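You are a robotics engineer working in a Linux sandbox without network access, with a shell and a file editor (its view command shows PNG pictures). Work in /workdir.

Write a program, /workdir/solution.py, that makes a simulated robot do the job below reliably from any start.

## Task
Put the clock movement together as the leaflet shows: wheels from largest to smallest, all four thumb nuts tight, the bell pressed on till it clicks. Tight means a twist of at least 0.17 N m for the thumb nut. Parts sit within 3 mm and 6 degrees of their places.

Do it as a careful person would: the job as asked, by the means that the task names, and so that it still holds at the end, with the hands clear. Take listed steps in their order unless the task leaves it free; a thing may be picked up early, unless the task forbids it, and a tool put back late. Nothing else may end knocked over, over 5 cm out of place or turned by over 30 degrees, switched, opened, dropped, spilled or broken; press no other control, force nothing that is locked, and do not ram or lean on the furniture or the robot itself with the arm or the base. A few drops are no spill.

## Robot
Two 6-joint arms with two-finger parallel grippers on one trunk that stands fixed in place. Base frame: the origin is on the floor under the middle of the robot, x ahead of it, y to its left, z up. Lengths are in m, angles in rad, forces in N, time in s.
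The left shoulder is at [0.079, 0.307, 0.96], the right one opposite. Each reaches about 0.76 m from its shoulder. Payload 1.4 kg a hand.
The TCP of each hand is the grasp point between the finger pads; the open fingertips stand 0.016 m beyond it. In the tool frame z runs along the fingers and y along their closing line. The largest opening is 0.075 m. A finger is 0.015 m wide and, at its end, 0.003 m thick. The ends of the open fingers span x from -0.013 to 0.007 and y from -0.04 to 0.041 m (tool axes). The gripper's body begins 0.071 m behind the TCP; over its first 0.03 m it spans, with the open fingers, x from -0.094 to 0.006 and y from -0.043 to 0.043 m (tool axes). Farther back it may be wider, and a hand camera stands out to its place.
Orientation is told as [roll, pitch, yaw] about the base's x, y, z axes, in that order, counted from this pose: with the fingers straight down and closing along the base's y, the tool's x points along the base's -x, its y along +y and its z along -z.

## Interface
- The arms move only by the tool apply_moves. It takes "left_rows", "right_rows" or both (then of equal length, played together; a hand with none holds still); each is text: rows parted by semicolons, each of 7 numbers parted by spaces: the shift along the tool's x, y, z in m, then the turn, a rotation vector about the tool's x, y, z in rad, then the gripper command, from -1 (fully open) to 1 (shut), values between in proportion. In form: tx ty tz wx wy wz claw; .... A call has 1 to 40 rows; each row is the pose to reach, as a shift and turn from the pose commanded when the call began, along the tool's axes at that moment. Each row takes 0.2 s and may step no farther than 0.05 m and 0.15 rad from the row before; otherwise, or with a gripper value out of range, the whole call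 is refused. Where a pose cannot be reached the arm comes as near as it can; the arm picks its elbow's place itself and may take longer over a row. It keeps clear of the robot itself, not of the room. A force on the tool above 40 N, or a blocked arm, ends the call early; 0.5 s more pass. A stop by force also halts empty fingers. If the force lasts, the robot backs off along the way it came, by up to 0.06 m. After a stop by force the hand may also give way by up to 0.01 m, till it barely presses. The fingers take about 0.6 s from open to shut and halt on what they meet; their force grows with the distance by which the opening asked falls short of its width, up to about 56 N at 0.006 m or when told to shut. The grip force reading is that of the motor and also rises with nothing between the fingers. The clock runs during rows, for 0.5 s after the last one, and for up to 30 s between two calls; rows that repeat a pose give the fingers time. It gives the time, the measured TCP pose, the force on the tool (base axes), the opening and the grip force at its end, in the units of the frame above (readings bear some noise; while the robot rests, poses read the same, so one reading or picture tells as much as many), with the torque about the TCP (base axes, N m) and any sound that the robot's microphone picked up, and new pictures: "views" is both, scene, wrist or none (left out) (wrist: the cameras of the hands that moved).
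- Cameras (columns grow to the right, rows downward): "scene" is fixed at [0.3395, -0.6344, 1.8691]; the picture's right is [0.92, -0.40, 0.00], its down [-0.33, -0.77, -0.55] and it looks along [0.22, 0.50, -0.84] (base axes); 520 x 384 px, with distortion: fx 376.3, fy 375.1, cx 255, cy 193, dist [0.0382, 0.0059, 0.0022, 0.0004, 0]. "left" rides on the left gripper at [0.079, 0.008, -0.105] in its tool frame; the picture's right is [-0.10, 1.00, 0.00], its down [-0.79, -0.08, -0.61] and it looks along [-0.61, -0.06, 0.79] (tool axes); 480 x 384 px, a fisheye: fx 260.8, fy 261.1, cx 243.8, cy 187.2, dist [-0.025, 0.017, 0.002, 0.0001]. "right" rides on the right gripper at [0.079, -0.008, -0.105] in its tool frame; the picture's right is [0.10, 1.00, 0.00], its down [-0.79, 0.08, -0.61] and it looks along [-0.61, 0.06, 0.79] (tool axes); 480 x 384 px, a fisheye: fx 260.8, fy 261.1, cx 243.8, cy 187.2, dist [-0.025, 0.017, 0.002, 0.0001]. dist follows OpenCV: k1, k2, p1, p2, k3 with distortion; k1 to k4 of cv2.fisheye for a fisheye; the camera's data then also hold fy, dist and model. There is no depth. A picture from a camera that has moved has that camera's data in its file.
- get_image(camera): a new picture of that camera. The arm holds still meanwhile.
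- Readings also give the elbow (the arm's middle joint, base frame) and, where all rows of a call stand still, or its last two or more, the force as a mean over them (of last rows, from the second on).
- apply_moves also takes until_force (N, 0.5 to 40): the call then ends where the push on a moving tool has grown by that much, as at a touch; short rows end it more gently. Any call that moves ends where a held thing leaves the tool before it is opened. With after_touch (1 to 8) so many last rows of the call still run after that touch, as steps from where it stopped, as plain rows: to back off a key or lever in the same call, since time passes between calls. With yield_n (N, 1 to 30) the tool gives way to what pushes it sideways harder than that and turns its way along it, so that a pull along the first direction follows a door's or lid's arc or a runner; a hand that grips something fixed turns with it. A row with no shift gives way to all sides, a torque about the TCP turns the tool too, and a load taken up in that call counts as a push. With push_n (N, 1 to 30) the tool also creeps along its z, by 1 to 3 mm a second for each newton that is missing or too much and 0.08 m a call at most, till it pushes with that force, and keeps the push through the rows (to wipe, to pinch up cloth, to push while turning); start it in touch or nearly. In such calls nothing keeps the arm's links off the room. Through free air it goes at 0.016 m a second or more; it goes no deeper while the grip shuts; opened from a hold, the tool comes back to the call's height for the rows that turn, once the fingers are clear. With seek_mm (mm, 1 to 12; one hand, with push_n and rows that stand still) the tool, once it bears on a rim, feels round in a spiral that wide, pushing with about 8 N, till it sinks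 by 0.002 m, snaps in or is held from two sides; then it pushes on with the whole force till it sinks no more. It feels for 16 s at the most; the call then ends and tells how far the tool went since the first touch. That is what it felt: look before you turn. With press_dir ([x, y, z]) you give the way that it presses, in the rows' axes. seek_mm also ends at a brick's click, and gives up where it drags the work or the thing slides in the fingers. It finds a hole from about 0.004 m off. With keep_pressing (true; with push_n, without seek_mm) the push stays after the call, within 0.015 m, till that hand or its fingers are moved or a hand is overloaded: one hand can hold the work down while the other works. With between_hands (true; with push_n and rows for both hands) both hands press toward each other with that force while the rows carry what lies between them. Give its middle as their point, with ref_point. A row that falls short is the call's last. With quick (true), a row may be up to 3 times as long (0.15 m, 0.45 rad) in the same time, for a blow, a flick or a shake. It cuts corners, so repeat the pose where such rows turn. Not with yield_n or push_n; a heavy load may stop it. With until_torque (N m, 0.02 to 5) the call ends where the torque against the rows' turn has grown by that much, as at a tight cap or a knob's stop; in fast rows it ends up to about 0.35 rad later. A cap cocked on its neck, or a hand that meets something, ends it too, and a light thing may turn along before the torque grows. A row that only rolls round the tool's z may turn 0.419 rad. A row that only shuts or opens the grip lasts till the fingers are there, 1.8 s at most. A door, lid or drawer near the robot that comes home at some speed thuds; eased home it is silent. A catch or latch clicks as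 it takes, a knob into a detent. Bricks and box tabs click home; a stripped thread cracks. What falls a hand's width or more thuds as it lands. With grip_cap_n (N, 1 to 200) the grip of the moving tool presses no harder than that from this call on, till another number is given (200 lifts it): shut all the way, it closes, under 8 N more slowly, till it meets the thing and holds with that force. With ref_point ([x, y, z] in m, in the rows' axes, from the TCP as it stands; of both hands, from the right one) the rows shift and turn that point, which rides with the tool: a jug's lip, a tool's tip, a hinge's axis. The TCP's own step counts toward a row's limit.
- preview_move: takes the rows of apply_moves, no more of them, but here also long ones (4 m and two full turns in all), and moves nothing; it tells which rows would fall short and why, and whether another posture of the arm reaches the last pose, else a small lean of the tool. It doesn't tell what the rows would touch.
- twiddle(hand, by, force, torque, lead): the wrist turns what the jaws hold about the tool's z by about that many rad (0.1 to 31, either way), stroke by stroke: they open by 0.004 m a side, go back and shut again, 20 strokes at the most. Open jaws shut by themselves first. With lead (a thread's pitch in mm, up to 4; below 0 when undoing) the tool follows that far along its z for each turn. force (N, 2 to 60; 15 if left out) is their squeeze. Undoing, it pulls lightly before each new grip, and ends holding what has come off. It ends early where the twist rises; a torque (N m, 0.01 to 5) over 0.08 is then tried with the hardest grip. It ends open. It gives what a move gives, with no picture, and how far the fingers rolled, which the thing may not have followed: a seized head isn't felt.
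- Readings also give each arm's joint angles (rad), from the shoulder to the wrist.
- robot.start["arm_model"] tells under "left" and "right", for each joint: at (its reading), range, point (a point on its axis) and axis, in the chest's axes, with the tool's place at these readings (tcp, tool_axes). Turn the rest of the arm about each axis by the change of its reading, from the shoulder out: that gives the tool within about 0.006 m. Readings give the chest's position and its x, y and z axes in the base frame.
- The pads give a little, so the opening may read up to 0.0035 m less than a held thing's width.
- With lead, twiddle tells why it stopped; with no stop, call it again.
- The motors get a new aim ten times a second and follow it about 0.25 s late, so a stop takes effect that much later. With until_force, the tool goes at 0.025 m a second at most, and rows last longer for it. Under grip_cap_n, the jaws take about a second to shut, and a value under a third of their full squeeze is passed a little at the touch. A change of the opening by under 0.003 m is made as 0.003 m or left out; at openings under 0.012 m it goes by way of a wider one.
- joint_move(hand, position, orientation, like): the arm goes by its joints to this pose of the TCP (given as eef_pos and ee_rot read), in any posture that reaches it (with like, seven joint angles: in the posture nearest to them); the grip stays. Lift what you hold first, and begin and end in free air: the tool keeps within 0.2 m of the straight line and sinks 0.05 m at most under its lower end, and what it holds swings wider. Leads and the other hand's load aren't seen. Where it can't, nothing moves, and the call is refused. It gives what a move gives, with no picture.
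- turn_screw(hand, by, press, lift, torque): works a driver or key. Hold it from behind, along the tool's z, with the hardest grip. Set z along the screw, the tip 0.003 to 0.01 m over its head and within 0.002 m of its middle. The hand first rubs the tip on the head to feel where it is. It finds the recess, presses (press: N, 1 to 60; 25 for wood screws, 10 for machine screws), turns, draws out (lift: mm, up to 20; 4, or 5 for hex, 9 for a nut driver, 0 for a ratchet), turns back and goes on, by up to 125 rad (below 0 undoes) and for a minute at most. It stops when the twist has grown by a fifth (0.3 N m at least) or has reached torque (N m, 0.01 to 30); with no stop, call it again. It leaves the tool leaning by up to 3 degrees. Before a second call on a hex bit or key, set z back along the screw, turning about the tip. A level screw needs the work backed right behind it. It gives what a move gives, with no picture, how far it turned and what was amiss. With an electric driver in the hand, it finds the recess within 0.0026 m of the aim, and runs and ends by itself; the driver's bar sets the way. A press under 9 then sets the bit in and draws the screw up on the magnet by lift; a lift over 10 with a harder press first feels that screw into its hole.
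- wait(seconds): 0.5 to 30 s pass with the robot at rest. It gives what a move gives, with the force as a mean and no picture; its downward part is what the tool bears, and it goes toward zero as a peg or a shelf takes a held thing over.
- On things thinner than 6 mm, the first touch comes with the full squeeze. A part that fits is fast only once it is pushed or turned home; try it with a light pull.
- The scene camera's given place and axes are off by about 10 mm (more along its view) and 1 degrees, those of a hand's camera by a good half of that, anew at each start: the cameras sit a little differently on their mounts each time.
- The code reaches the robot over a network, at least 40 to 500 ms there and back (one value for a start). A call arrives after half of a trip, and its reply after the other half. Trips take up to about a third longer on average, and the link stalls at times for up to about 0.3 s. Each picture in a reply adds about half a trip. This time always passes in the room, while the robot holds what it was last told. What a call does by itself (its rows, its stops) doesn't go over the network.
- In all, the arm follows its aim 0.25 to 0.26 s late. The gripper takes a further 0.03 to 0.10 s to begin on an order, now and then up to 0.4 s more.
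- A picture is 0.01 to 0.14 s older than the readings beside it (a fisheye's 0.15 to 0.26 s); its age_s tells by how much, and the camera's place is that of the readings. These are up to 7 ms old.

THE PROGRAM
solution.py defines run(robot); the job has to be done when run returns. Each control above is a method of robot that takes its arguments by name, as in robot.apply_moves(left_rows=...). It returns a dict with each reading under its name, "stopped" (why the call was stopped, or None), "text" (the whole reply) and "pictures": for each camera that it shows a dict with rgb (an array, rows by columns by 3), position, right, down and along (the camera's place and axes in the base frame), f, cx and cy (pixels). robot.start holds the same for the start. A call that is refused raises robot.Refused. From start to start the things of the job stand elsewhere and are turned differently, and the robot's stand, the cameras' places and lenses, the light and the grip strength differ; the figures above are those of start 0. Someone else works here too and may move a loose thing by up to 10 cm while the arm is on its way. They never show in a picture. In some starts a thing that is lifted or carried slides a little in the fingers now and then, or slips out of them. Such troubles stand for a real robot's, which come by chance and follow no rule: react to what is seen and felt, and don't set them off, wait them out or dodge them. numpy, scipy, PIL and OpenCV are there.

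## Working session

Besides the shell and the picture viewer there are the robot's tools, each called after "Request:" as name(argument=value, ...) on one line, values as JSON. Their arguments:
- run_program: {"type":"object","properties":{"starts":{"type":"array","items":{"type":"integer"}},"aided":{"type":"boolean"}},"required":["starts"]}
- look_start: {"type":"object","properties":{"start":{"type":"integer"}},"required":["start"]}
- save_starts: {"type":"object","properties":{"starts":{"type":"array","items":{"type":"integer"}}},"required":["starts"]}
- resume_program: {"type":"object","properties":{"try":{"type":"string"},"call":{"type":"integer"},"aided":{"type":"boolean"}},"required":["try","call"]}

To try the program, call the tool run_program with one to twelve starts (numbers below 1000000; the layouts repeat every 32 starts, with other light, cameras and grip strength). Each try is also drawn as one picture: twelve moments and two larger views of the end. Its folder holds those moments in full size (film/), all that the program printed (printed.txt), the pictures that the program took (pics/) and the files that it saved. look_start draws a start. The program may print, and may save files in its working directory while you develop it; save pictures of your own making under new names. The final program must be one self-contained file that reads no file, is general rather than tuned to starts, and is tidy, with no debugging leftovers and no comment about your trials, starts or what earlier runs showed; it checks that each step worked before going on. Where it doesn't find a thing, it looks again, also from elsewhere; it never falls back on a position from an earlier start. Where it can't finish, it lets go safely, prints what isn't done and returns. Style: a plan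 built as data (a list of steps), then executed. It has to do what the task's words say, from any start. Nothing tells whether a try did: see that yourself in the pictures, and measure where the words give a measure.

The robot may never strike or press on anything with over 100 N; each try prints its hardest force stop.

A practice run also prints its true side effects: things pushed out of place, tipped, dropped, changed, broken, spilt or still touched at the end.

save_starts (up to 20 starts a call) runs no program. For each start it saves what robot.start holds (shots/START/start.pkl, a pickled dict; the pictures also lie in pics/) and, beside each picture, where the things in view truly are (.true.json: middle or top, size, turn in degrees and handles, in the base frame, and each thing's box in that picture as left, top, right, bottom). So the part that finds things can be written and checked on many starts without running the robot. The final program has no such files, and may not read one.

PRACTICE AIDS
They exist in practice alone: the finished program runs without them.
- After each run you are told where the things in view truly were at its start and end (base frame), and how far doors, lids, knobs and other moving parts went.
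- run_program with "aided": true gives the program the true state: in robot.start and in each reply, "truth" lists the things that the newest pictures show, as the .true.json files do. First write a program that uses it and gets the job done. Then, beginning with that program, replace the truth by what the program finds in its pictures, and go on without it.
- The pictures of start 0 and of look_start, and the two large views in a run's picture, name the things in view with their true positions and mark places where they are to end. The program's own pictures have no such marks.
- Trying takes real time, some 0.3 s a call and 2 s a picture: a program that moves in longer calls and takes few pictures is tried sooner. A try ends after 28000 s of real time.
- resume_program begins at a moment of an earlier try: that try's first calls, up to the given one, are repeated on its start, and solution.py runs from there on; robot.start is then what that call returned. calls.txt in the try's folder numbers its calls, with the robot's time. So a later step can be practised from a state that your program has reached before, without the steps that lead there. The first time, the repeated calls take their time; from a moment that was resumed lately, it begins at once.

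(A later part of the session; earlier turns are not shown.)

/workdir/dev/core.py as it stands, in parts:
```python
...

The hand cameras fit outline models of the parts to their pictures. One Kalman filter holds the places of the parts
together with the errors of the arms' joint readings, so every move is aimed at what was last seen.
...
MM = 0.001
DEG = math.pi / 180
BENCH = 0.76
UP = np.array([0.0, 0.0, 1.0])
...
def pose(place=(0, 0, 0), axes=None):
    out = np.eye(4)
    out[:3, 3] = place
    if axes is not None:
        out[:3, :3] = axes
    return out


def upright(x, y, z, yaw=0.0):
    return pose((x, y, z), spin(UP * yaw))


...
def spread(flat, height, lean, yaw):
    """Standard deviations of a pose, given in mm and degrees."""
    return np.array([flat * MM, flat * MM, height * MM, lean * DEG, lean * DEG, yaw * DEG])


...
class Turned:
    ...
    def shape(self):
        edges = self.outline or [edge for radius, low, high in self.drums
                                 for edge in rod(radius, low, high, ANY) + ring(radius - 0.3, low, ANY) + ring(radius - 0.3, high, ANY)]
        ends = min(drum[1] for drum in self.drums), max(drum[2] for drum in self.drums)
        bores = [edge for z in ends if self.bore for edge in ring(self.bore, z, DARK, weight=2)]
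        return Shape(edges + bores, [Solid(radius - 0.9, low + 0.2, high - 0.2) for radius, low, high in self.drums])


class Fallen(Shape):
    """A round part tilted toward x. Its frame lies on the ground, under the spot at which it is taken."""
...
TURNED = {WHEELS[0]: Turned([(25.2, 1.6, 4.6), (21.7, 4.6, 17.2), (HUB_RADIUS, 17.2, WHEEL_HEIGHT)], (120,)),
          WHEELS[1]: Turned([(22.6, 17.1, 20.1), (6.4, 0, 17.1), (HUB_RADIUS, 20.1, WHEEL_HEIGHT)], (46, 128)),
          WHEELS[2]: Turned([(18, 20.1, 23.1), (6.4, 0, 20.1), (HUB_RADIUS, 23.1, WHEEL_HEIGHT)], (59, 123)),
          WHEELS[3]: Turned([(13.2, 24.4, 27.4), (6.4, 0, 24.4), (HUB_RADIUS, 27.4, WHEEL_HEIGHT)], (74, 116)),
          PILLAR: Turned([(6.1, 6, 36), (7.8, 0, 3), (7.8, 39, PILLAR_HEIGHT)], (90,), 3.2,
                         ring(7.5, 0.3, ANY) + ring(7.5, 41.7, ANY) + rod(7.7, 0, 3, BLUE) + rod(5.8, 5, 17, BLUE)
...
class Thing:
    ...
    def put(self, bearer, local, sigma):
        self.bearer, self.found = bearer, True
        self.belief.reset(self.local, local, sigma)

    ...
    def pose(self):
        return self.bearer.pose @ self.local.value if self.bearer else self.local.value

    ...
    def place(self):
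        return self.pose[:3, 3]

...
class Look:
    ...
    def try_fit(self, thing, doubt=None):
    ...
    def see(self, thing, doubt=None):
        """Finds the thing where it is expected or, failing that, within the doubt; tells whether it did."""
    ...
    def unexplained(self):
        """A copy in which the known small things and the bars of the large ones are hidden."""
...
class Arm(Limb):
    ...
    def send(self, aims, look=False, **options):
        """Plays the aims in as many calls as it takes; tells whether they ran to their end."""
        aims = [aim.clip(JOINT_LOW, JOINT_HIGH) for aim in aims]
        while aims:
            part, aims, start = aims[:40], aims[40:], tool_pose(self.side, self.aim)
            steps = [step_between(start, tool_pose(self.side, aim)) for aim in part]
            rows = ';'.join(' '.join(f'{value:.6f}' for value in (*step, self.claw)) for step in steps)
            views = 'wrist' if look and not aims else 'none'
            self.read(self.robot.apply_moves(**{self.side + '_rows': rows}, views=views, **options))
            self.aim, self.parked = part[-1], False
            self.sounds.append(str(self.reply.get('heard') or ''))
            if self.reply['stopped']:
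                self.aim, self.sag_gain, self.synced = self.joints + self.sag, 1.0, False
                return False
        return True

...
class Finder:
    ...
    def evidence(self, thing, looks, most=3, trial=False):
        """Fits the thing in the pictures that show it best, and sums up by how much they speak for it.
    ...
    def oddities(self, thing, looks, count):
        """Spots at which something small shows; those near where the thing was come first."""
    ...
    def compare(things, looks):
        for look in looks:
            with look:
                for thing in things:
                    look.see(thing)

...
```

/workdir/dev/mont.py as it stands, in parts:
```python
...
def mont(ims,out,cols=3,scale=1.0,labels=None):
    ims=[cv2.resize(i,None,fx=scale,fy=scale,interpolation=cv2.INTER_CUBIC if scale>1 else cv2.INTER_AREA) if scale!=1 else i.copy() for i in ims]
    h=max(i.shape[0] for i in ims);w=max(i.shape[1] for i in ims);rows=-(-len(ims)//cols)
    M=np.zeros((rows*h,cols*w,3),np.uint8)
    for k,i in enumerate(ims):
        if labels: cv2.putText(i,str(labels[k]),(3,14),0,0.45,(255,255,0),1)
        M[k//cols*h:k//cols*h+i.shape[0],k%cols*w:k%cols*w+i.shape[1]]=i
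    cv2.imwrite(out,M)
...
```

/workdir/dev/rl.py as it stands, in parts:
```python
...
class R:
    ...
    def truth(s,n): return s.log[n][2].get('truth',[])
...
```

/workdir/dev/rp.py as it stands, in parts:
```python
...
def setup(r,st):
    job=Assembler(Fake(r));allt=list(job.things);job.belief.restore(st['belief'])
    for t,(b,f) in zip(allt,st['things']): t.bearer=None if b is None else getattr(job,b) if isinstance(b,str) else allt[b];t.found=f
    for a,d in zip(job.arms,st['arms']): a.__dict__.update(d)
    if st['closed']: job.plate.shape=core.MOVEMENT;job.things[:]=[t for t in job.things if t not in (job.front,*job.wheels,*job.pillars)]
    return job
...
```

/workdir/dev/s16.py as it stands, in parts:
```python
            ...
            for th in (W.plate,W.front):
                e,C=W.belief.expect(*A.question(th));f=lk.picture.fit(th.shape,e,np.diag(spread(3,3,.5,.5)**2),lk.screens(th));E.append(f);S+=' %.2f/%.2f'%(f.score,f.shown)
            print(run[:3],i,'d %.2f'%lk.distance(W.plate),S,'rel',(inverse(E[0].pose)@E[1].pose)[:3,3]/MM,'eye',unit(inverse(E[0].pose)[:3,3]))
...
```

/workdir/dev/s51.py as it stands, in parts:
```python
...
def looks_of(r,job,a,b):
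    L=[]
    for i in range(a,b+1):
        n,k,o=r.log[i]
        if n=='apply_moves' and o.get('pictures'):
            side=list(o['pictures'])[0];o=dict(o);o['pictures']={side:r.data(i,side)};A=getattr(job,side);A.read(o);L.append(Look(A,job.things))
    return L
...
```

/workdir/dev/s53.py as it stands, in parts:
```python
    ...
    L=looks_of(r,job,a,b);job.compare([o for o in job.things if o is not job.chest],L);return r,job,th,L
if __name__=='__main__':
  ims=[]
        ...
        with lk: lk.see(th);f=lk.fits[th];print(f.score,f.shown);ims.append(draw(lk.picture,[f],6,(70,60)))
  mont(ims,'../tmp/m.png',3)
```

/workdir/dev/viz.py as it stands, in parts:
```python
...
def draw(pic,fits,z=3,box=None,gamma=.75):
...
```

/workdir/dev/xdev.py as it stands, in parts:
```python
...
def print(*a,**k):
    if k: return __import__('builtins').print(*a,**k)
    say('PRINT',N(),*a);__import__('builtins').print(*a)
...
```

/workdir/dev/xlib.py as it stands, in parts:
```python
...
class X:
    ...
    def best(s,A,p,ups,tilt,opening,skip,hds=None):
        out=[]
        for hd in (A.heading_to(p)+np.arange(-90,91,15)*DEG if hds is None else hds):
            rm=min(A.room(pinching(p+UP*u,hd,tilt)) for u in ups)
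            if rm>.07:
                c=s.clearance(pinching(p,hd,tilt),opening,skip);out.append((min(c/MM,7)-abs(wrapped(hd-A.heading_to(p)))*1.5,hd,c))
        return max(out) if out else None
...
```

```bash
cd /workdir/runs; for s in 1 9 14 18 21 27; do echo == $s; grep "STEP\|FOUND\|PICK\|rolled\|PRINT\|STOOD\|tipped" 022_start$s/log.txt | sed 's/est //; s/ \+/ /g; s/Trouble with "[^"]*"//; s/the commanded pose.*//; s/t[0-9]* real[0-9]*//' | awk '/^ PICK/{print $1,$2,$(NF-7),$(NF-6),$(NF-5),$(NF-4),$(NF-3);next}{print}' | cut -c1-110 | grep -v "upset\|find the parts"; done
```

```text
== 1
PICK 20 left t8 take-8 give-8 c1.2
STEP 3 35  right middle wheel
 FOUND 38 [325.8 221. 758.8] tilt 59 yaw 6 true [333. 227. 775.] tilt 61
PICK 38 left t-15 take6 give-92 c17.3
PRINT 52 : the fingers did not get round the middle wheel
PICK 56 left t-10 take6 give-92 c20.4
PRINT 64 : the left arm was stopped (stopped in row 4 (left hand): the held thing left the tool; 
 FOUND 71 [319.5 195.6 758.1] tilt 59 yaw 34 true [325. 202. 775.] tilt 61
PICK 71 left t-15 take34 give-92 c18.1
PRINT 79 : the fingers did not get round the middle wheel
STEP 10 79  take the hands clear
== 9
PICK 20 take-6 give-69 c-63.0 [ 463.5
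 tipped 44 [ 449.8 -327.4 760. ] tilt 85 yaw -69 true [ 465. -348. 772.] tilt 125
 FOUND 47 [ 452.4 -339.9 759.4] tilt 125 yaw -97 true [ 465. -348. 772.] tilt 125
STEP 3 47  right bell
PICK 47 t-40 take-97 give64 c58.3 [
 rolled 66 [ 463. -310.2 760. ] tilt 42 yaw 62 true [ 470. -315. 774.] tilt 0
 FOUND 69 [ 454.8 -316.4 760.1] tilt 0 yaw 0 true [ 470. -315. 774.] tilt 0
 STOOD 69 bell [ 454.8 -316.4 760.1] tilt 0 yaw 0 true [ 470. -315. 774.] tilt 0
PICK 69 left t8 take-8 give-8 c1.2
STEP 5 88  right small wheel
 FOUND 91 [436.4 112.6 759.4] tilt 74 yaw 102 true [446. 110. 772.] tilt 74
PICK 91 left t35 take-78 give-90 c13.4
 rolled 117 [418.2 131.7 760. ] tilt 3 yaw 78 true [426. 131. 780.] tilt 0
 FOUND 120 [419.9 129.2 760.4] tilt 0 yaw 0 true [426. 131. 780.] tilt 0
 STOOD 120 small wheel [419.9 129.2 760.4] tilt 0 yaw 0 true [426. 131. 780.] tilt 0
PICK 120 left t8 take-1 give-1 c1.2
STEP 7 131  right middle wheel
 FOUND 134 [474.3 76.5 760.4] tilt 123 yaw 45 true [481. 79. 777.] tilt 123
PICK 134 left t0 take-135 give-123 c100.0
 rolled 152 [432.5 60.7 760. ] tilt 83 yaw 58 true [435. 49. 775.] tilt 62
 FOUND 155 [426.9 48. 758.1] tilt 59 yaw 59 true [435. 49. 775.] tilt 62
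PICK 155 left t35 take-121 give-82 c10.7
 rolled 180 [418.2 193.5 759.9] tilt 1 yaw 76 true [423. 196. 780.] tilt 0
 FOUND 183 [420. 192.2 759.7] tilt 0 yaw 0 true [423. 196. 780.] tilt 0
 STOOD 183 middle wheel [420. 192.2 759.7] tilt 0 yaw 0 true [423. 196. 780.] tilt 0
PICK 183 left t8 take16 give16 c1.2
STEP 9 194  right pillar
 FOUND 197 [460.2 71.9 760.2] tilt 90 yaw 40 true [468. 77. 767.] tilt 90
PICK 197 right t45 take40 give-65 c30.4
 rolled 215 [ 407.1 -305.5 760. ] tilt 9 yaw 111 true [ 421. -299. 781.] tilt 180
 FOUND 218 [ 405.1 -302.1 760.6] tilt 0 yaw 0 true [ 421. -299. 781.] tilt 180
 STOOD 218 pillar [ 405.1 -302.1 760.6] tilt 0 yaw 0 true [ 421. -299. 781.] tilt 180
STEP 10 218  take the hands clear
PRINT 219 The clock movement is put together.
== 14
PICK 20 left t8 take-4 give-4 c1.2
STEP 3 35  right pillar
 FOUND 38 [451.1 280.9 759.7] tilt 90 yaw -104 true [450. 289. 767.] tilt 90
PICK 38 left t-40 take76 give-70 c28.1
 rolled 58 [449.3 267.6 759.7] tilt 5 yaw -71 true [445. 277. 781.] tilt 0
 FOUND 61 [449.2 267.6 760.2] tilt 0 yaw 0 true [445. 277. 781.] tilt 0
 STOOD 61 pillar [449.2 267.6 760.2] tilt 0 yaw 0 true [445. 277. 781.] tilt 0
PICK 61 t45 take-16 give-109 c-62.8 [
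 tipped 115 [ 512.4 -451.7 760. ] tilt 85 yaw -109 true [ 509. -498. 772.] tilt 126
PRINT 160 : the bell was not found
 FOUND 181 [ 495.8 -520.6 758.6] tilt 125 yaw 91 true [ 509. -498. 772.] tilt 126
STEP 5 181  right bell
PICK 181 t45 take-89 give62 c59.8 [
 rolled 205 [ 476.5 -521.9 760. ] tilt 43 yaw -120 true [ 499. -502. 774.] tilt 0
 FOUND 208 [ 482.5 -513.6 759.4] tilt 0 yaw 0 true [ 499. -502. 774.] tilt 0
 STOOD 208 bell [ 482.5 -513.6 759.4] tilt 0 yaw 0 true [ 499. -502. 774.] tilt 0
PICK 208 left t17 take-11 give-11 c2.5
STEP 7 220  right spring barrel
 FOUND 223 [425.4 113.7 762.8] tilt 0 yaw 0 true [429. 124. 780.] tilt 0
 STOOD 223 spring barrel [425.4 113.7 762.8] tilt 0 yaw 0 true [429. 124. 780.] tilt 0
PICK 223 left t20 take-19 give-19 c3.0
STEP 9 234  right middle wheel
 FOUND 237 [354.9 351.2 760.2] tilt 123 yaw -138 true [481. 282. 775.] tilt 62
PICK 237 left t45 take42 give96 c50.1
PRINT 241 : the middle wheel is not where it was
 FOUND 261 [382.7 355.9 760.8] tilt 59 yaw 45 true [481. 282. 775.] tilt 62
PICK 261 left t-30 take45 give-59 c8.8
PRINT 265 : the middle wheel is not where it was
 FOUND 272 [402.7 357.7 759.8] tilt 59 yaw 45 true [481. 282. 775.] tilt 62
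PICK 272 left t-25 take45 give-59 c10.2
PRINT 281 : the middle wheel is not where it was
STEP 10 281  take the hands clear
PRINT 286 Not done: right middle wheel
== 18
PICK 20 left t8 take14 give14 c1.2
STEP 3 35  right pillar
 FOUND 38 [393.9 86.4 760. ] tilt 90 yaw -144 true [389. 83. 767.] tilt 90
PICK 38 t45 take36 give-56 c29.9 [393.9
 rolled 69 [ 349.2 -259.9 760. ] tilt 8 yaw 124 true [ 337. -263. 781.] tilt 180
 FOUND 72 [ 347.7 -257.9 760.6] tilt 0 yaw 0 true [ 337. -263. 781.] tilt 180
 STOOD 72 pillar [ 347.7 -257.9 760.6] tilt 0 yaw 0 true [ 337. -263. 781.] tilt 180
PICK 72 t45 take-7 give-94 c-62.4 [
PRINT 84 : the right arm was stopped (stopped in row 5 (right hand): the held thing left the tool; 
 FOUND 91 [ 500.8 -325.6 759.1] tilt 125 yaw -84 true [ 488. -344. 773.] tilt 127
STEP 5 91  right bell
PICK 91 t-30 take-84 give62 c66.7 [
PRINT 97 : the right arm was stopped (stopped in row 5 (right hand): the held thing left the tool; 
 FOUND 104 [ 501.3 -314.9 758.7] tilt 125 yaw -100 true [ 486. -333. 773.] tilt 128
PICK 104 t45 take80 give-70 c64.3 [
 rolled 127 [ 362.8 -325.4 760. ] tilt 48 yaw 108 true [ 360. -341. 774.] tilt 0
 FOUND 130 [ 372.3 -334.9 759.7] tilt 0 yaw 0 true [ 360. -341. 774.] tilt 0
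 STOOD 130 bell [ 372.3 -334.9 759.7] tilt 0 yaw 0 true [ 360. -341. 774.] tilt 0
PICK 130 left t8 take4 give4 c1.2
STEP 7 142  right spring barrel
 FOUND 145 [351.3 49.8 760.8] tilt 0 yaw 0 true [345. 49. 780.] tilt 0
 STOOD 145 spring barrel [351.3 49.8 760.8] tilt 0 yaw 0 true [345. 49. 780.] tilt 0
PICK 145 left t8 take-15 give-15 c1.2
STEP 9 156  right small wheel
 FOUND 159 [442.6 27. 786.7] tilt 116 yaw 138 true [480. 155. 772.] tilt 73
PICK 159 left t45 take-42 give34 c55.3
PRINT 163 : the small wheel is not where it was
 FOUND 170 [477.9 156.5 759.8] tilt 74 yaw -154 true [480. 155. 772.] tilt 73
PICK 170 left t5 take26 give-123 c41.9
 rolled 188 [335.1 124.7 760. ] tilt 26 yaw 58 true [316. 138. 772.] tilt 73
 FOUND 191 [321.9 144.6 759.4] tilt 74 yaw 83 true [316. 138. 772.] tilt 73
PICK 191 left t40 take-97 give38 c13.1
 rolled 209 [407.3 122. 760. ] tilt 0 yaw 28 true [403. 119. 780.] tilt 0
 FOUND 212 [408.5 122.2 760.2] tilt 0 yaw 0 true [403. 119. 780.] tilt 0
 STOOD 212 small wheel [408.5 122.2 760.2] tilt 0 yaw 0 true [403. 119. 780.] tilt 0
STEP 10 212  take the hands clear
PRINT 213 The clock movement is put together.
== 21
PICK 20 left t14 take-1 give-1 c2.1
STEP 3 35  right middle wheel
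 FOUND 38 [442.6 344.8 760.4] tilt 59 yaw -123 true [440. 344. 775.] tilt 62
PICK 38 left t30 take57 give-68 c8.1
 rolled 55 [416.6 280.2 759.9] tilt 0 yaw -103 true [408. 278. 780.] tilt 0
 FOUND 58 [416.6 280. 760.6] tilt 0 yaw 0 true [408. 278. 780.] tilt 0
 STOOD 58 middle wheel [416.6 280. 760.6] tilt 0 yaw 0 true [408. 278. 780.] tilt 0
PICK 58 t8 take13 give13 c1.2 [490.8
STEP 5 69  right pillar
 FOUND 72 [401.6 428.3 760.2] tilt 90 yaw -90 true [395. 427. 767.] tilt 90
PICK 72 left t-40 take90 give-47 c24.2
 rolled 91 [402.7 412.5 759.7] tilt 2 yaw -47 true [394. 412. 781.] tilt 0
 FOUND 94 [401.9 413.9 760.1] tilt 0 yaw 0 true [394. 412. 781.] tilt 0
 STOOD 94 pillar [401.9 413.9 760.1] tilt 0 yaw 0 true [394. 412. 781.] tilt 0
PICK 94 t45 take9 give-51 c-63.6 [
 tipped 123 [ 400.9 -213.2 760. ] tilt 85 yaw -52 true [ 401. -237. 772.] tilt 127
 FOUND 126 [ 409.7 -227. 758.4] tilt 125 yaw -46 true [ 401. -237. 772.] tilt 127
STEP 7 126  right bell
PICK 126 t-30 take-46 give-49 c63.4 [
 rolled 143 [ 404.6 -201.3 760. ] tilt 50 yaw -50 true [ 380. -188. 774.] tilt 0
 FOUND 146 [ 392.5 -185.8 759.6] tilt 0 yaw 0 true [ 380. -188. 774.] tilt 0
 STOOD 146 bell [ 392.5 -185.8 759.6] tilt 0 yaw 0 true [ 380. -188. 774.] tilt 0
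PICK 146 left t23 take-7 give-7 c3.5
STEP 9 158  right small wheel
 FOUND 188 [397. 129.8 787.7] tilt 74 yaw -0 true [429. 407. 772.] tilt 73
PICK 188 left t-15 take-0 give-56 c27.7
PRINT 197 : the small wheel is not where it was
 FOUND 217 [396.3 131.6 788.5] tilt 74 yaw -1 true [429. 407. 772.] tilt 73
PICK 217 left t-15 take-1 give-56 c25.0
PRINT 224 : the small wheel is not where it was
 FOUND 244 [396.7 130. 787.9] tilt 74 yaw -0 true [429. 407. 772.] tilt 73
PICK 244 left t-15 take-0 give-56 c29.0
PRINT 250 : the small wheel is not where it was
STEP 10 250  take the hands clear
PRINT 255 Not done: right small wheel
== 27
PICK 20 left t8 take-19 give-19 c1.2
STEP 3 35  right pillar
 FOUND 38 [388.2 51.9 760. ] tilt 90 yaw -146 true [383. 51. 767.] tilt 90
PICK 38 t45 take34 give-115 c30.3 [388.2
 rolled 76 [ 426.1 -466. 760. ] tilt 9 yaw 65 true [ 420. -468. 781.] tilt 180
 FOUND 79 [ 425.9 -468.4 760. ] tilt 0 yaw 0 true [ 420. -468. 781.] tilt 180
 STOOD 79 pillar [ 425.9 -468.4 760. ] tilt 0 yaw 0 true [ 420. -468. 781.] tilt 180
PICK 79 t45 take50 give113 c-60.7 [
 tipped 132 [ 413.6 -154. 760. ] tilt 85 yaw 113 true [ 401. -133. 772.] tilt 125
 FOUND 135 [ 408.7 -141.7 759.2] tilt 125 yaw 96 true [ 401. -133. 772.] tilt 125
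STEP 5 135  right bell
PICK 135 t-40 take96 give-42 c56.8 [
 rolled 152 [ 414.8 -150.6 760. ] tilt 41 yaw -45 true [ 411. -154. 774.] tilt 0
 FOUND 155 [ 414.8 -153.2 760.1] tilt 0 yaw 0 true [ 411. -154. 774.] tilt 0
 STOOD 155 bell [ 414.8 -153.2 760.1] tilt 0 yaw 0 true [ 411. -154. 774.] tilt 0
PICK 155 left t8 take-22 give-22 c1.2
STEP 7 167  right spring barrel
 FOUND 171 [369.7 -88.6 763.2] tilt 0 yaw 0 true [365. -88. 780.] tilt 0
 STOOD 171 spring barrel [369.7 -88.6 763.2] tilt 0 yaw 0 true [365. -88. 780.] tilt 0
PICK 171 right t17 take32 give32 c2.5
STEP 9 202  right small wheel
 FOUND 219 [ 456.2 -483.7 759.3] tilt 74 yaw -50 true [ 452. -490. 772.] tilt 74
PICK 219 t-10 take-50 give31 c31.6 [
PRINT 229 : the small wheel is not where it was
 FOUND 236 [ 456.1 -491. 759.2] tilt 74 yaw -140 true [ 454. -488. 772.] tilt 74
PICK 236 t40 take40 give-99 c19.2 [
 rolled 254 [ 397.3 -528.4 760. ] tilt 3 yaw 79 
 FOUND 257 [ 398.9 -527.2 760.3] tilt 0 yaw 0 
 STOOD 257 small wheel [ 398.9 -527.2 760.3] tilt 0 yaw 0 
STEP 10 257  take the hands clear
PRINT 258 The clock movement is put together.
```

```bash
cd /workdir/dev; cat > s55.py <<'E'
from s53 import *
CASES=[('022_start1',3,36,2),('022_start14',9,235,2),('022_start18',9,157,3),('022_start21',9,159,3),('022_start27',9,203,3),('022_start9',5,89,3),('022_start9',7,132,2),('022_start21',3,36,2)]
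def prep2(run,k,a,w):
    r=R(run);st=[s for j,s in r.states if j==k][0];job=setup(r,st);th=job.wheels[w];th.found=False;th.dropped=True
    ns=[n for n in range(a,a+8) if r.log[n][0]=='apply_moves' and r.log[n][2].get('pictures')][:3]
    L=looks_of(r,job,ns[0],ns[-1]);job.compare([o for o in job.things if o is not job.chest],L);return r,job,th,L,ns
def truefit(r,job,th,L,ns,U):
    T=[t for n in ns for t in r.truth(n)];t=[x for x in T if x['name']==th.name]
    if not t: return None
    t=t[0];ref=min((o for o in job.things if o.known and o.shape.small),key=lambda o:np.linalg.norm(o.place-t['centre']))
    off=ref.place-min((np.array(x['centre']) for x in T if 'centre' in x),key=lambda c:np.linalg.norm(c-ref.place-UP*.02))
    tu=TURNED[th.standing];th.shape=Fallen(tu,min(tu.rests,key=lambda v:abs(v-t['tilt']))*DEG);best=[];mid=(th.shape.points.min(0)+th.shape.points.max(0))/2*[1,1,0]
    for yaw in range(0,360,20):
        th.put(None,upright(t['centre'][0]+off[0],t['centre'][1]+off[1],BENCH,yaw*DEG)@pose(-mid),spread(5,1,3,9));best.append((job.evidence(th,U,3,True),yaw,th.pose))
    th.put(None,max(best,key=lambda b:b[0])[2],spread(5,1,3,9));return t
if __name__=='__main__':
  ims=[]
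  for c in CASES:
    r,job,th,L,ns=prep2(*c);U=[l.unexplained() for l in L];odd=job.oddities(th,U,10);t=truefit(r,job,th,L,ns,U)
    if t is None: print(c,'not in view');continue
    s=''
    for lk in U:
        with lk:
            lk.see(th);f=lk.fits.get(th) or lk.try_fit(th);s+=' %.2f/%.2f'%(f.score,f.shown);im=draw(lk.picture,[f],3,(70,60)).copy();ims.append(im)
    print(c,t['centre'],t['tilt'],th.place/MM,s,'odd rank',[k for k,o in enumerate(odd) if np.linalg.norm(o[:2]-th.place[:2])<.03],'chest',job.chest.place[:2]/MM)
  mont(ims,'../tmp/m.png',6)
E
python s55.py
```

```text
('022_start1', 3, 36, 2) [0.333, 0.227, 0.775] 61 [326.  221.7 758.9]  0.71/0.57 0.69/0.52 0.60/0.60 odd rank [1, 2, 3, 9] chest [622.6 -39.4]
('022_start14', 9, 235, 2) [0.481, 0.282, 0.775] 62 [485.8 269.5 760. ]  0.52/0.19 0.50/0.17 0.46/0.34 odd rank [4] chest [ 730.1 -148.9]
('022_start18', 9, 157, 3) [0.48, 0.155, 0.772] 73 [478.1 155.8 760. ]  0.58/0.39 0.64/0.47 0.56/0.48 odd rank [1, 3] chest [643.8 -20.9]
('022_start21', 9, 159, 3) [0.429, 0.407, 0.772] 73 [433.1 405.5 760. ]  0.49/0.30 0.49/0.57 0.47/0.59 odd rank [0, 4] chest [698.   25.8]
('022_start27', 9, 203, 3) [0.452, -0.49, 0.772] 74 [ 452.5 -487.9  759.7]  0.52/0.47 0.58/0.52 0.43/0.57 odd rank [0, 1, 2, 9] chest [ 692.6 -178.1]
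('022_start9', 5, 89, 3) [0.446, 0.11, 0.772] 74 [437.5 112.8 759.4]  0.60/0.62 0.61/0.62 0.65/0.62 odd rank [0, 2, 3, 4, 7] chest [727.8  13.1]
('022_start9', 7, 132, 2) [0.481, 0.079, 0.777] 123 [474.6  76.7 760.3]  0.65/0.62 0.65/0.61 0.62/0.62 odd rank [0, 1, 2, 3] chest [727.8  12. ]
('022_start21', 3, 36, 2) [0.44, 0.344, 0.775] 62 [444.  344.5 759.7]  0.60/0.51 0.68/0.50 0.60/0.51 odd rank [1, 2, 4] chest [696.8  26.8]
```

View /workdir/tmp/m.png

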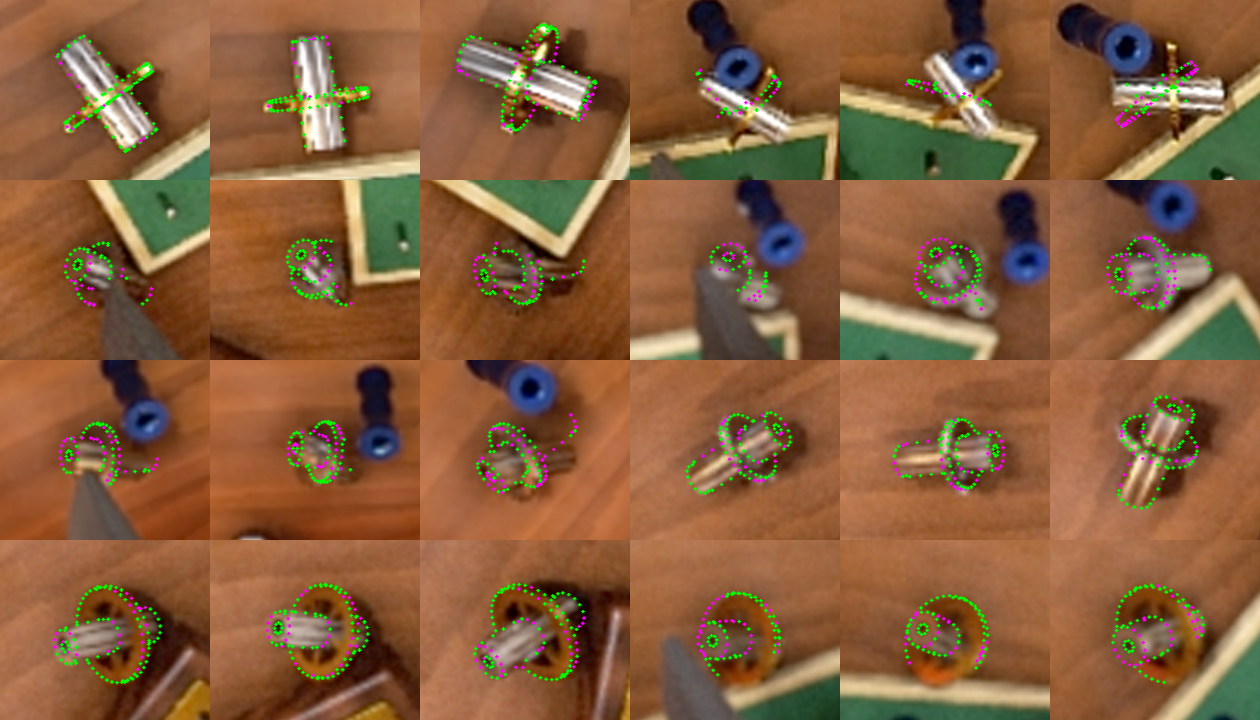

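```bash
cd /workdir; wc -l src/*.py; cat src/55_find.py
```

```text
   125 src/10_math.py
   304 src/20_shapes.py
   195 src/30_vision.py
   175 src/40_belief.py
    92 src/45_sight.py
   203 src/50_arm.py
   167 src/55_find.py
   150 src/60_bench.py
   108 src/65_stance.py
   289 src/70_handle.py
    69 src/72_right.py
   148 src/75_slide.py
   211 src/78_assemble.py
    59 src/80_plan.py
  2295 total
# ---------------------------------------------------------------- finding the things

class Finder:
    """The things on the bench, and how they are found in pictures."""

    def __init__(self):
        self.belief, self.things = Filter(), []
        self.chest, self.tray, self.rest = self.add('chest', CHEST), self.add('board', TRAY), self.add('plate rest', REST)
        self.plate, self.front = self.add('back plate', BACK_PLATE), self.add('front plate', FRONT_PLATE, 14, 13)
        names = 'spring barrel', 'large wheel', 'middle wheel', 'small wheel'
        self.wheels = [self.add(*wheel, 2 * HUB_RADIUS) for wheel in zip(names, WHEELS, (25.5, 28, 31, 35))]
        self.pillars = [self.add('pillar', PILLAR, 31, 16) for _ in STUDS]
        self.nuts = [self.add('thumb nut', NUT, 10.5, 2 * NUT_RADIUS) for _ in STUDS]
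        self.bell = self.add('bell', BELL, 25, 14)
        for thing, at in zip(self.wheels + self.pillars, WHEEL_PEGS + PILLAR_PEGS):
            thing.pins[self.tray] = pose(np.array([*at, BAIZE]) * MM)
            thing.put(self.tray, thing.pins[self.tray], spread(1.2, 0.5, 0.3, 0.01))

    def add(self, *details):
        self.things.append(Thing(self.belief, *details))
        return self.things[-1]

    def evidence(self, thing, looks, most=3, trial=False):
        """Fits the thing in the pictures that show it best, and sums up by how much they speak for it.
        A trial leaves what is known as it is."""
        ranks, total = [], 0
        for look in looks:
            with look:
                shown = look.shown(thing)
                ranks.append(shown / look.distance(thing) * (shown > 2 * thing.shape.share))
        for rank, look in sorted(zip(ranks, looks), key=lambda pair: -pair[0])[:most]:
            with look:
                if rank > 0 and trial:
                    total += look.try_fit(thing).score
                elif rank > 0 and (look.see(thing) or thing in look.fits):
                    fit = look.fits[thing]
                    total += min(fit.score - thing.shape.needs, fit.good)
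            if total < -0.15:
                break
        return total

    def settle_on(self, thing, guesses, sigma, looks, shapes=None):
        """Of the guessed poses keeps the one that the pictures bear out best, if any. What the thing bears has a say."""
        least = 0.3 if thing is self.rest else 0.25 if shapes else 0.12
        nothing, results = (least, self.belief.state(), thing.shape), []
        for guess, thing.shape in zip(guesses, shapes or [thing.shape] * len(guesses)):
            thing.put(None, guess, sigma)
            total = self.evidence(thing, looks)
            if total > least:
                total += sum(max(0, self.evidence(other, looks, 1)) for other in self.things if other.bearer is thing)
            results.append((total, self.belief.state(), thing.shape))
            self.belief.restore(nothing[1])
        best, state, thing.shape = max([nothing, *results], key=lambda result: result[0])
        self.belief.restore(state)
        thing.found = best > least
        return thing.found

    def could_stand(self, thing, at):
        """Whether the pose is before the chest and outside the other things."""
        if self.chest.known and not 0.01 < -carried(inverse(self.chest.pose), at[:3, 3])[0] < 0.4:
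            return False
        body = np.array([at[:3, 3] + UP * z for z in (0.012, 0.02)])
        aside = (thing, self.chest, self.rest, self.front if thing is self.rest else None)
        return all(other.shape.distance(carried(inverse(other.pose), body)).min() > 0.008 for other in self.things
                   if other.known and other not in aside)

    def spots(self, thing, looks):
        """Poses on the bench at which something like the thing shows, the likeliest first."""
        found = []
        for look in looks:
            with look:
                camera = look.limb.camera
                middle = (camera[:3, 3] + unit(camera[:3, 2] * [1, 1, 0]) * 0.12) * [1, 1, 0] + UP * BENCH
                found += look.picture.scan(camera, thing.shape, middle, 0.24, 14 if thing.shape.round else 2)
        spots = []
        for _, at in sorted(found, key=lambda pair: -pair[0]):
            if self.could_stand(thing, at) and all(np.linalg.norm(at[:3, 3] - other[:3, 3]) > 0.02 for other in spots):
                spots.append(at)
        return spots

    def find_chest(self, looks):
        guesses = [upright(x, y, BENCH) for x in np.arange(0.55, 0.87, 0.05) for y in (-0.15, -0.09, -0.03)]
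        return self.settle_on(self.chest, guesses, spread(15, 1, 0.1, 1), looks)

    def find(self, thing, looks, anywhere=True):
        """Looks for a thing that stands on one of its pins, or anywhere on the bench."""
        thing.found, thing.shape = False, thing.standing if thing.fallen else thing.shape
        guesses = self.spots(thing, looks)[:8 if thing.shape.round else 4] if anywhere else []
        guesses += [bearer.pose @ local for bearer, local in thing.pins.items() if bearer.known]
        sigma = spread(4, 0.5, 0.3, 0.01) if thing.shape.round else spread(10, 0.5, 0.2, 4)
        if thing in (self.plate, self.tray):
            guesses += [guess @ upright(0, 0, 0, math.pi) for guess in guesses]
        if thing is self.front:
            guesses, sigma = [shifted(guess, UP * REST_HEIGHT * MM / 2) for guess in guesses], spread(10, 5, 3, 4)
        return self.settle_on(thing, guesses, sigma, looks)

    def ground(self, points):
        """These spots, raised onto the board or the plate that lies there."""
        level = np.full(points.shape[:-1], BENCH)
        for thing in self.tray, self.plate, self.front:
            if thing.known and thing.bearer is None:
                local = carried(inverse(thing.pose), points)
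                for solid in (solid for solid in thing.shape.solids if solid.depth):
                    level = np.maximum(level, (thing.place[2] + solid.high * MM) * (solid.beside(local) < 0))
        return np.concatenate([points[..., :2], level[..., None]], -1)

    def oddities(self, thing, looks, count):
        """Spots at which something small shows; those near where the thing was come first."""
        xs, ys = np.arange(-0.35, -0.012, 0.002), np.arange(-0.52, 0.56, 0.002)
        grid = self.ground(np.dstack([*np.meshgrid(xs, ys, indexing='ij'), np.zeros((len(xs), len(ys)))]) + self.chest.place)
        total, views = 0, 0.5
        for look in looks:
            with look:
                knots, shown = look.picture.knots(look.limb.camera, grid + UP * 0.008)
                total, views = total + np.sqrt(knots.clip(0)), views + shown
        worth, spots = (total / views / (1 + np.linalg.norm(grid - thing.place, axis=2) / 0.3)).astype(np.float32), []
        for _ in range(count):
            row, column = np.unravel_index(worth.argmax(), worth.shape)
            spots.append(grid[row, column])
            cv2.circle(worth, (int(column), int(row)), 10, 0, -1)
        return spots

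    def find_fallen(self, thing, looks):
        """Looks for a round part in each of the ways in which it can have come to rest, its middle or an end on an oddity."""
        thing.found, was, turned, sigma, ranked = False, thing.pose, TURNED[thing.standing], spread(5, 1, 3, 9), []
        self.rest.found |= self.find(self.rest, looks)
        looks, shapes = [look.unexplained() for look in looks], [Fallen(turned, tilt * DEG) for tilt in (0, *turned.rests)]
        for spot in self.oddities(thing, looks, 10):
            for thing.shape in shapes:
                lies, xs, fits = math.sin(thing.shape.tilt) > 0.1, thing.shape.points[:, 0], []
                for x in np.linspace(xs.min() + 0.004, xs.max() - 0.004, 3) if lies and np.ptp(xs) > 0.02 else [xs.mean()]:
                    for yaw in np.arange(0, 360, 30 if lies else 360) * DEG:
                        thing.put(None, upright(*spot, yaw) @ pose((-x, 0, 0)), sigma)
                        fits.append((self.evidence(thing, looks, 1, True), thing.shape, thing.pose))
                ranked += sorted(fits, key=lambda fit: -fit[0])[:3]
        _, shapes, guesses = zip(*sorted(ranked, key=lambda fit: -fit[0])[:16])
        thing.shape = thing.standing
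        thing.put(None, was, sigma)
        if self.settle_on(thing, guesses, sigma, looks, shapes) and thing.shape.tilt == 0:
            thing.shape = thing.standing
            thing.put(None, upright(*thing.place), thing.doubt(2, 0.7, 0.5, 1))
        return thing.found

    @staticmethod
    def compare(things, looks):
        for look in looks:
            with look:
                for thing in things:
                    look.see(thing)

    def take_stock(self, looks):
        """Gives up the places of the loose things that these pictures speak against, and looks for all that is missing."""
        large, small = [self.tray, self.front, self.plate, self.rest], [self.bell] + self.nuts + self.wheels + self.pillars
        for group in (large, small):
            loose = [thing for thing in group if thing.bearer in (None, self.tray)]
            for thing in loose:
                if thing.known and thing is not self.rest and self.evidence(thing, looks) < 0:
                    thing.found = False
            for thing in loose:
                if not thing.found:
                    self.find(thing, looks)
            if group is large:
                self.compare([self.chest] + loose, looks)
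        if not self.rest.found and self.front.known and self.front.bearer is None and self.front.place[2] > BENCH + 0.005:
            self.rest.put(None, upright(*self.front.place[:2], BENCH, math.pi / 2), spread(8, 0.1, 0.1, 8))
```

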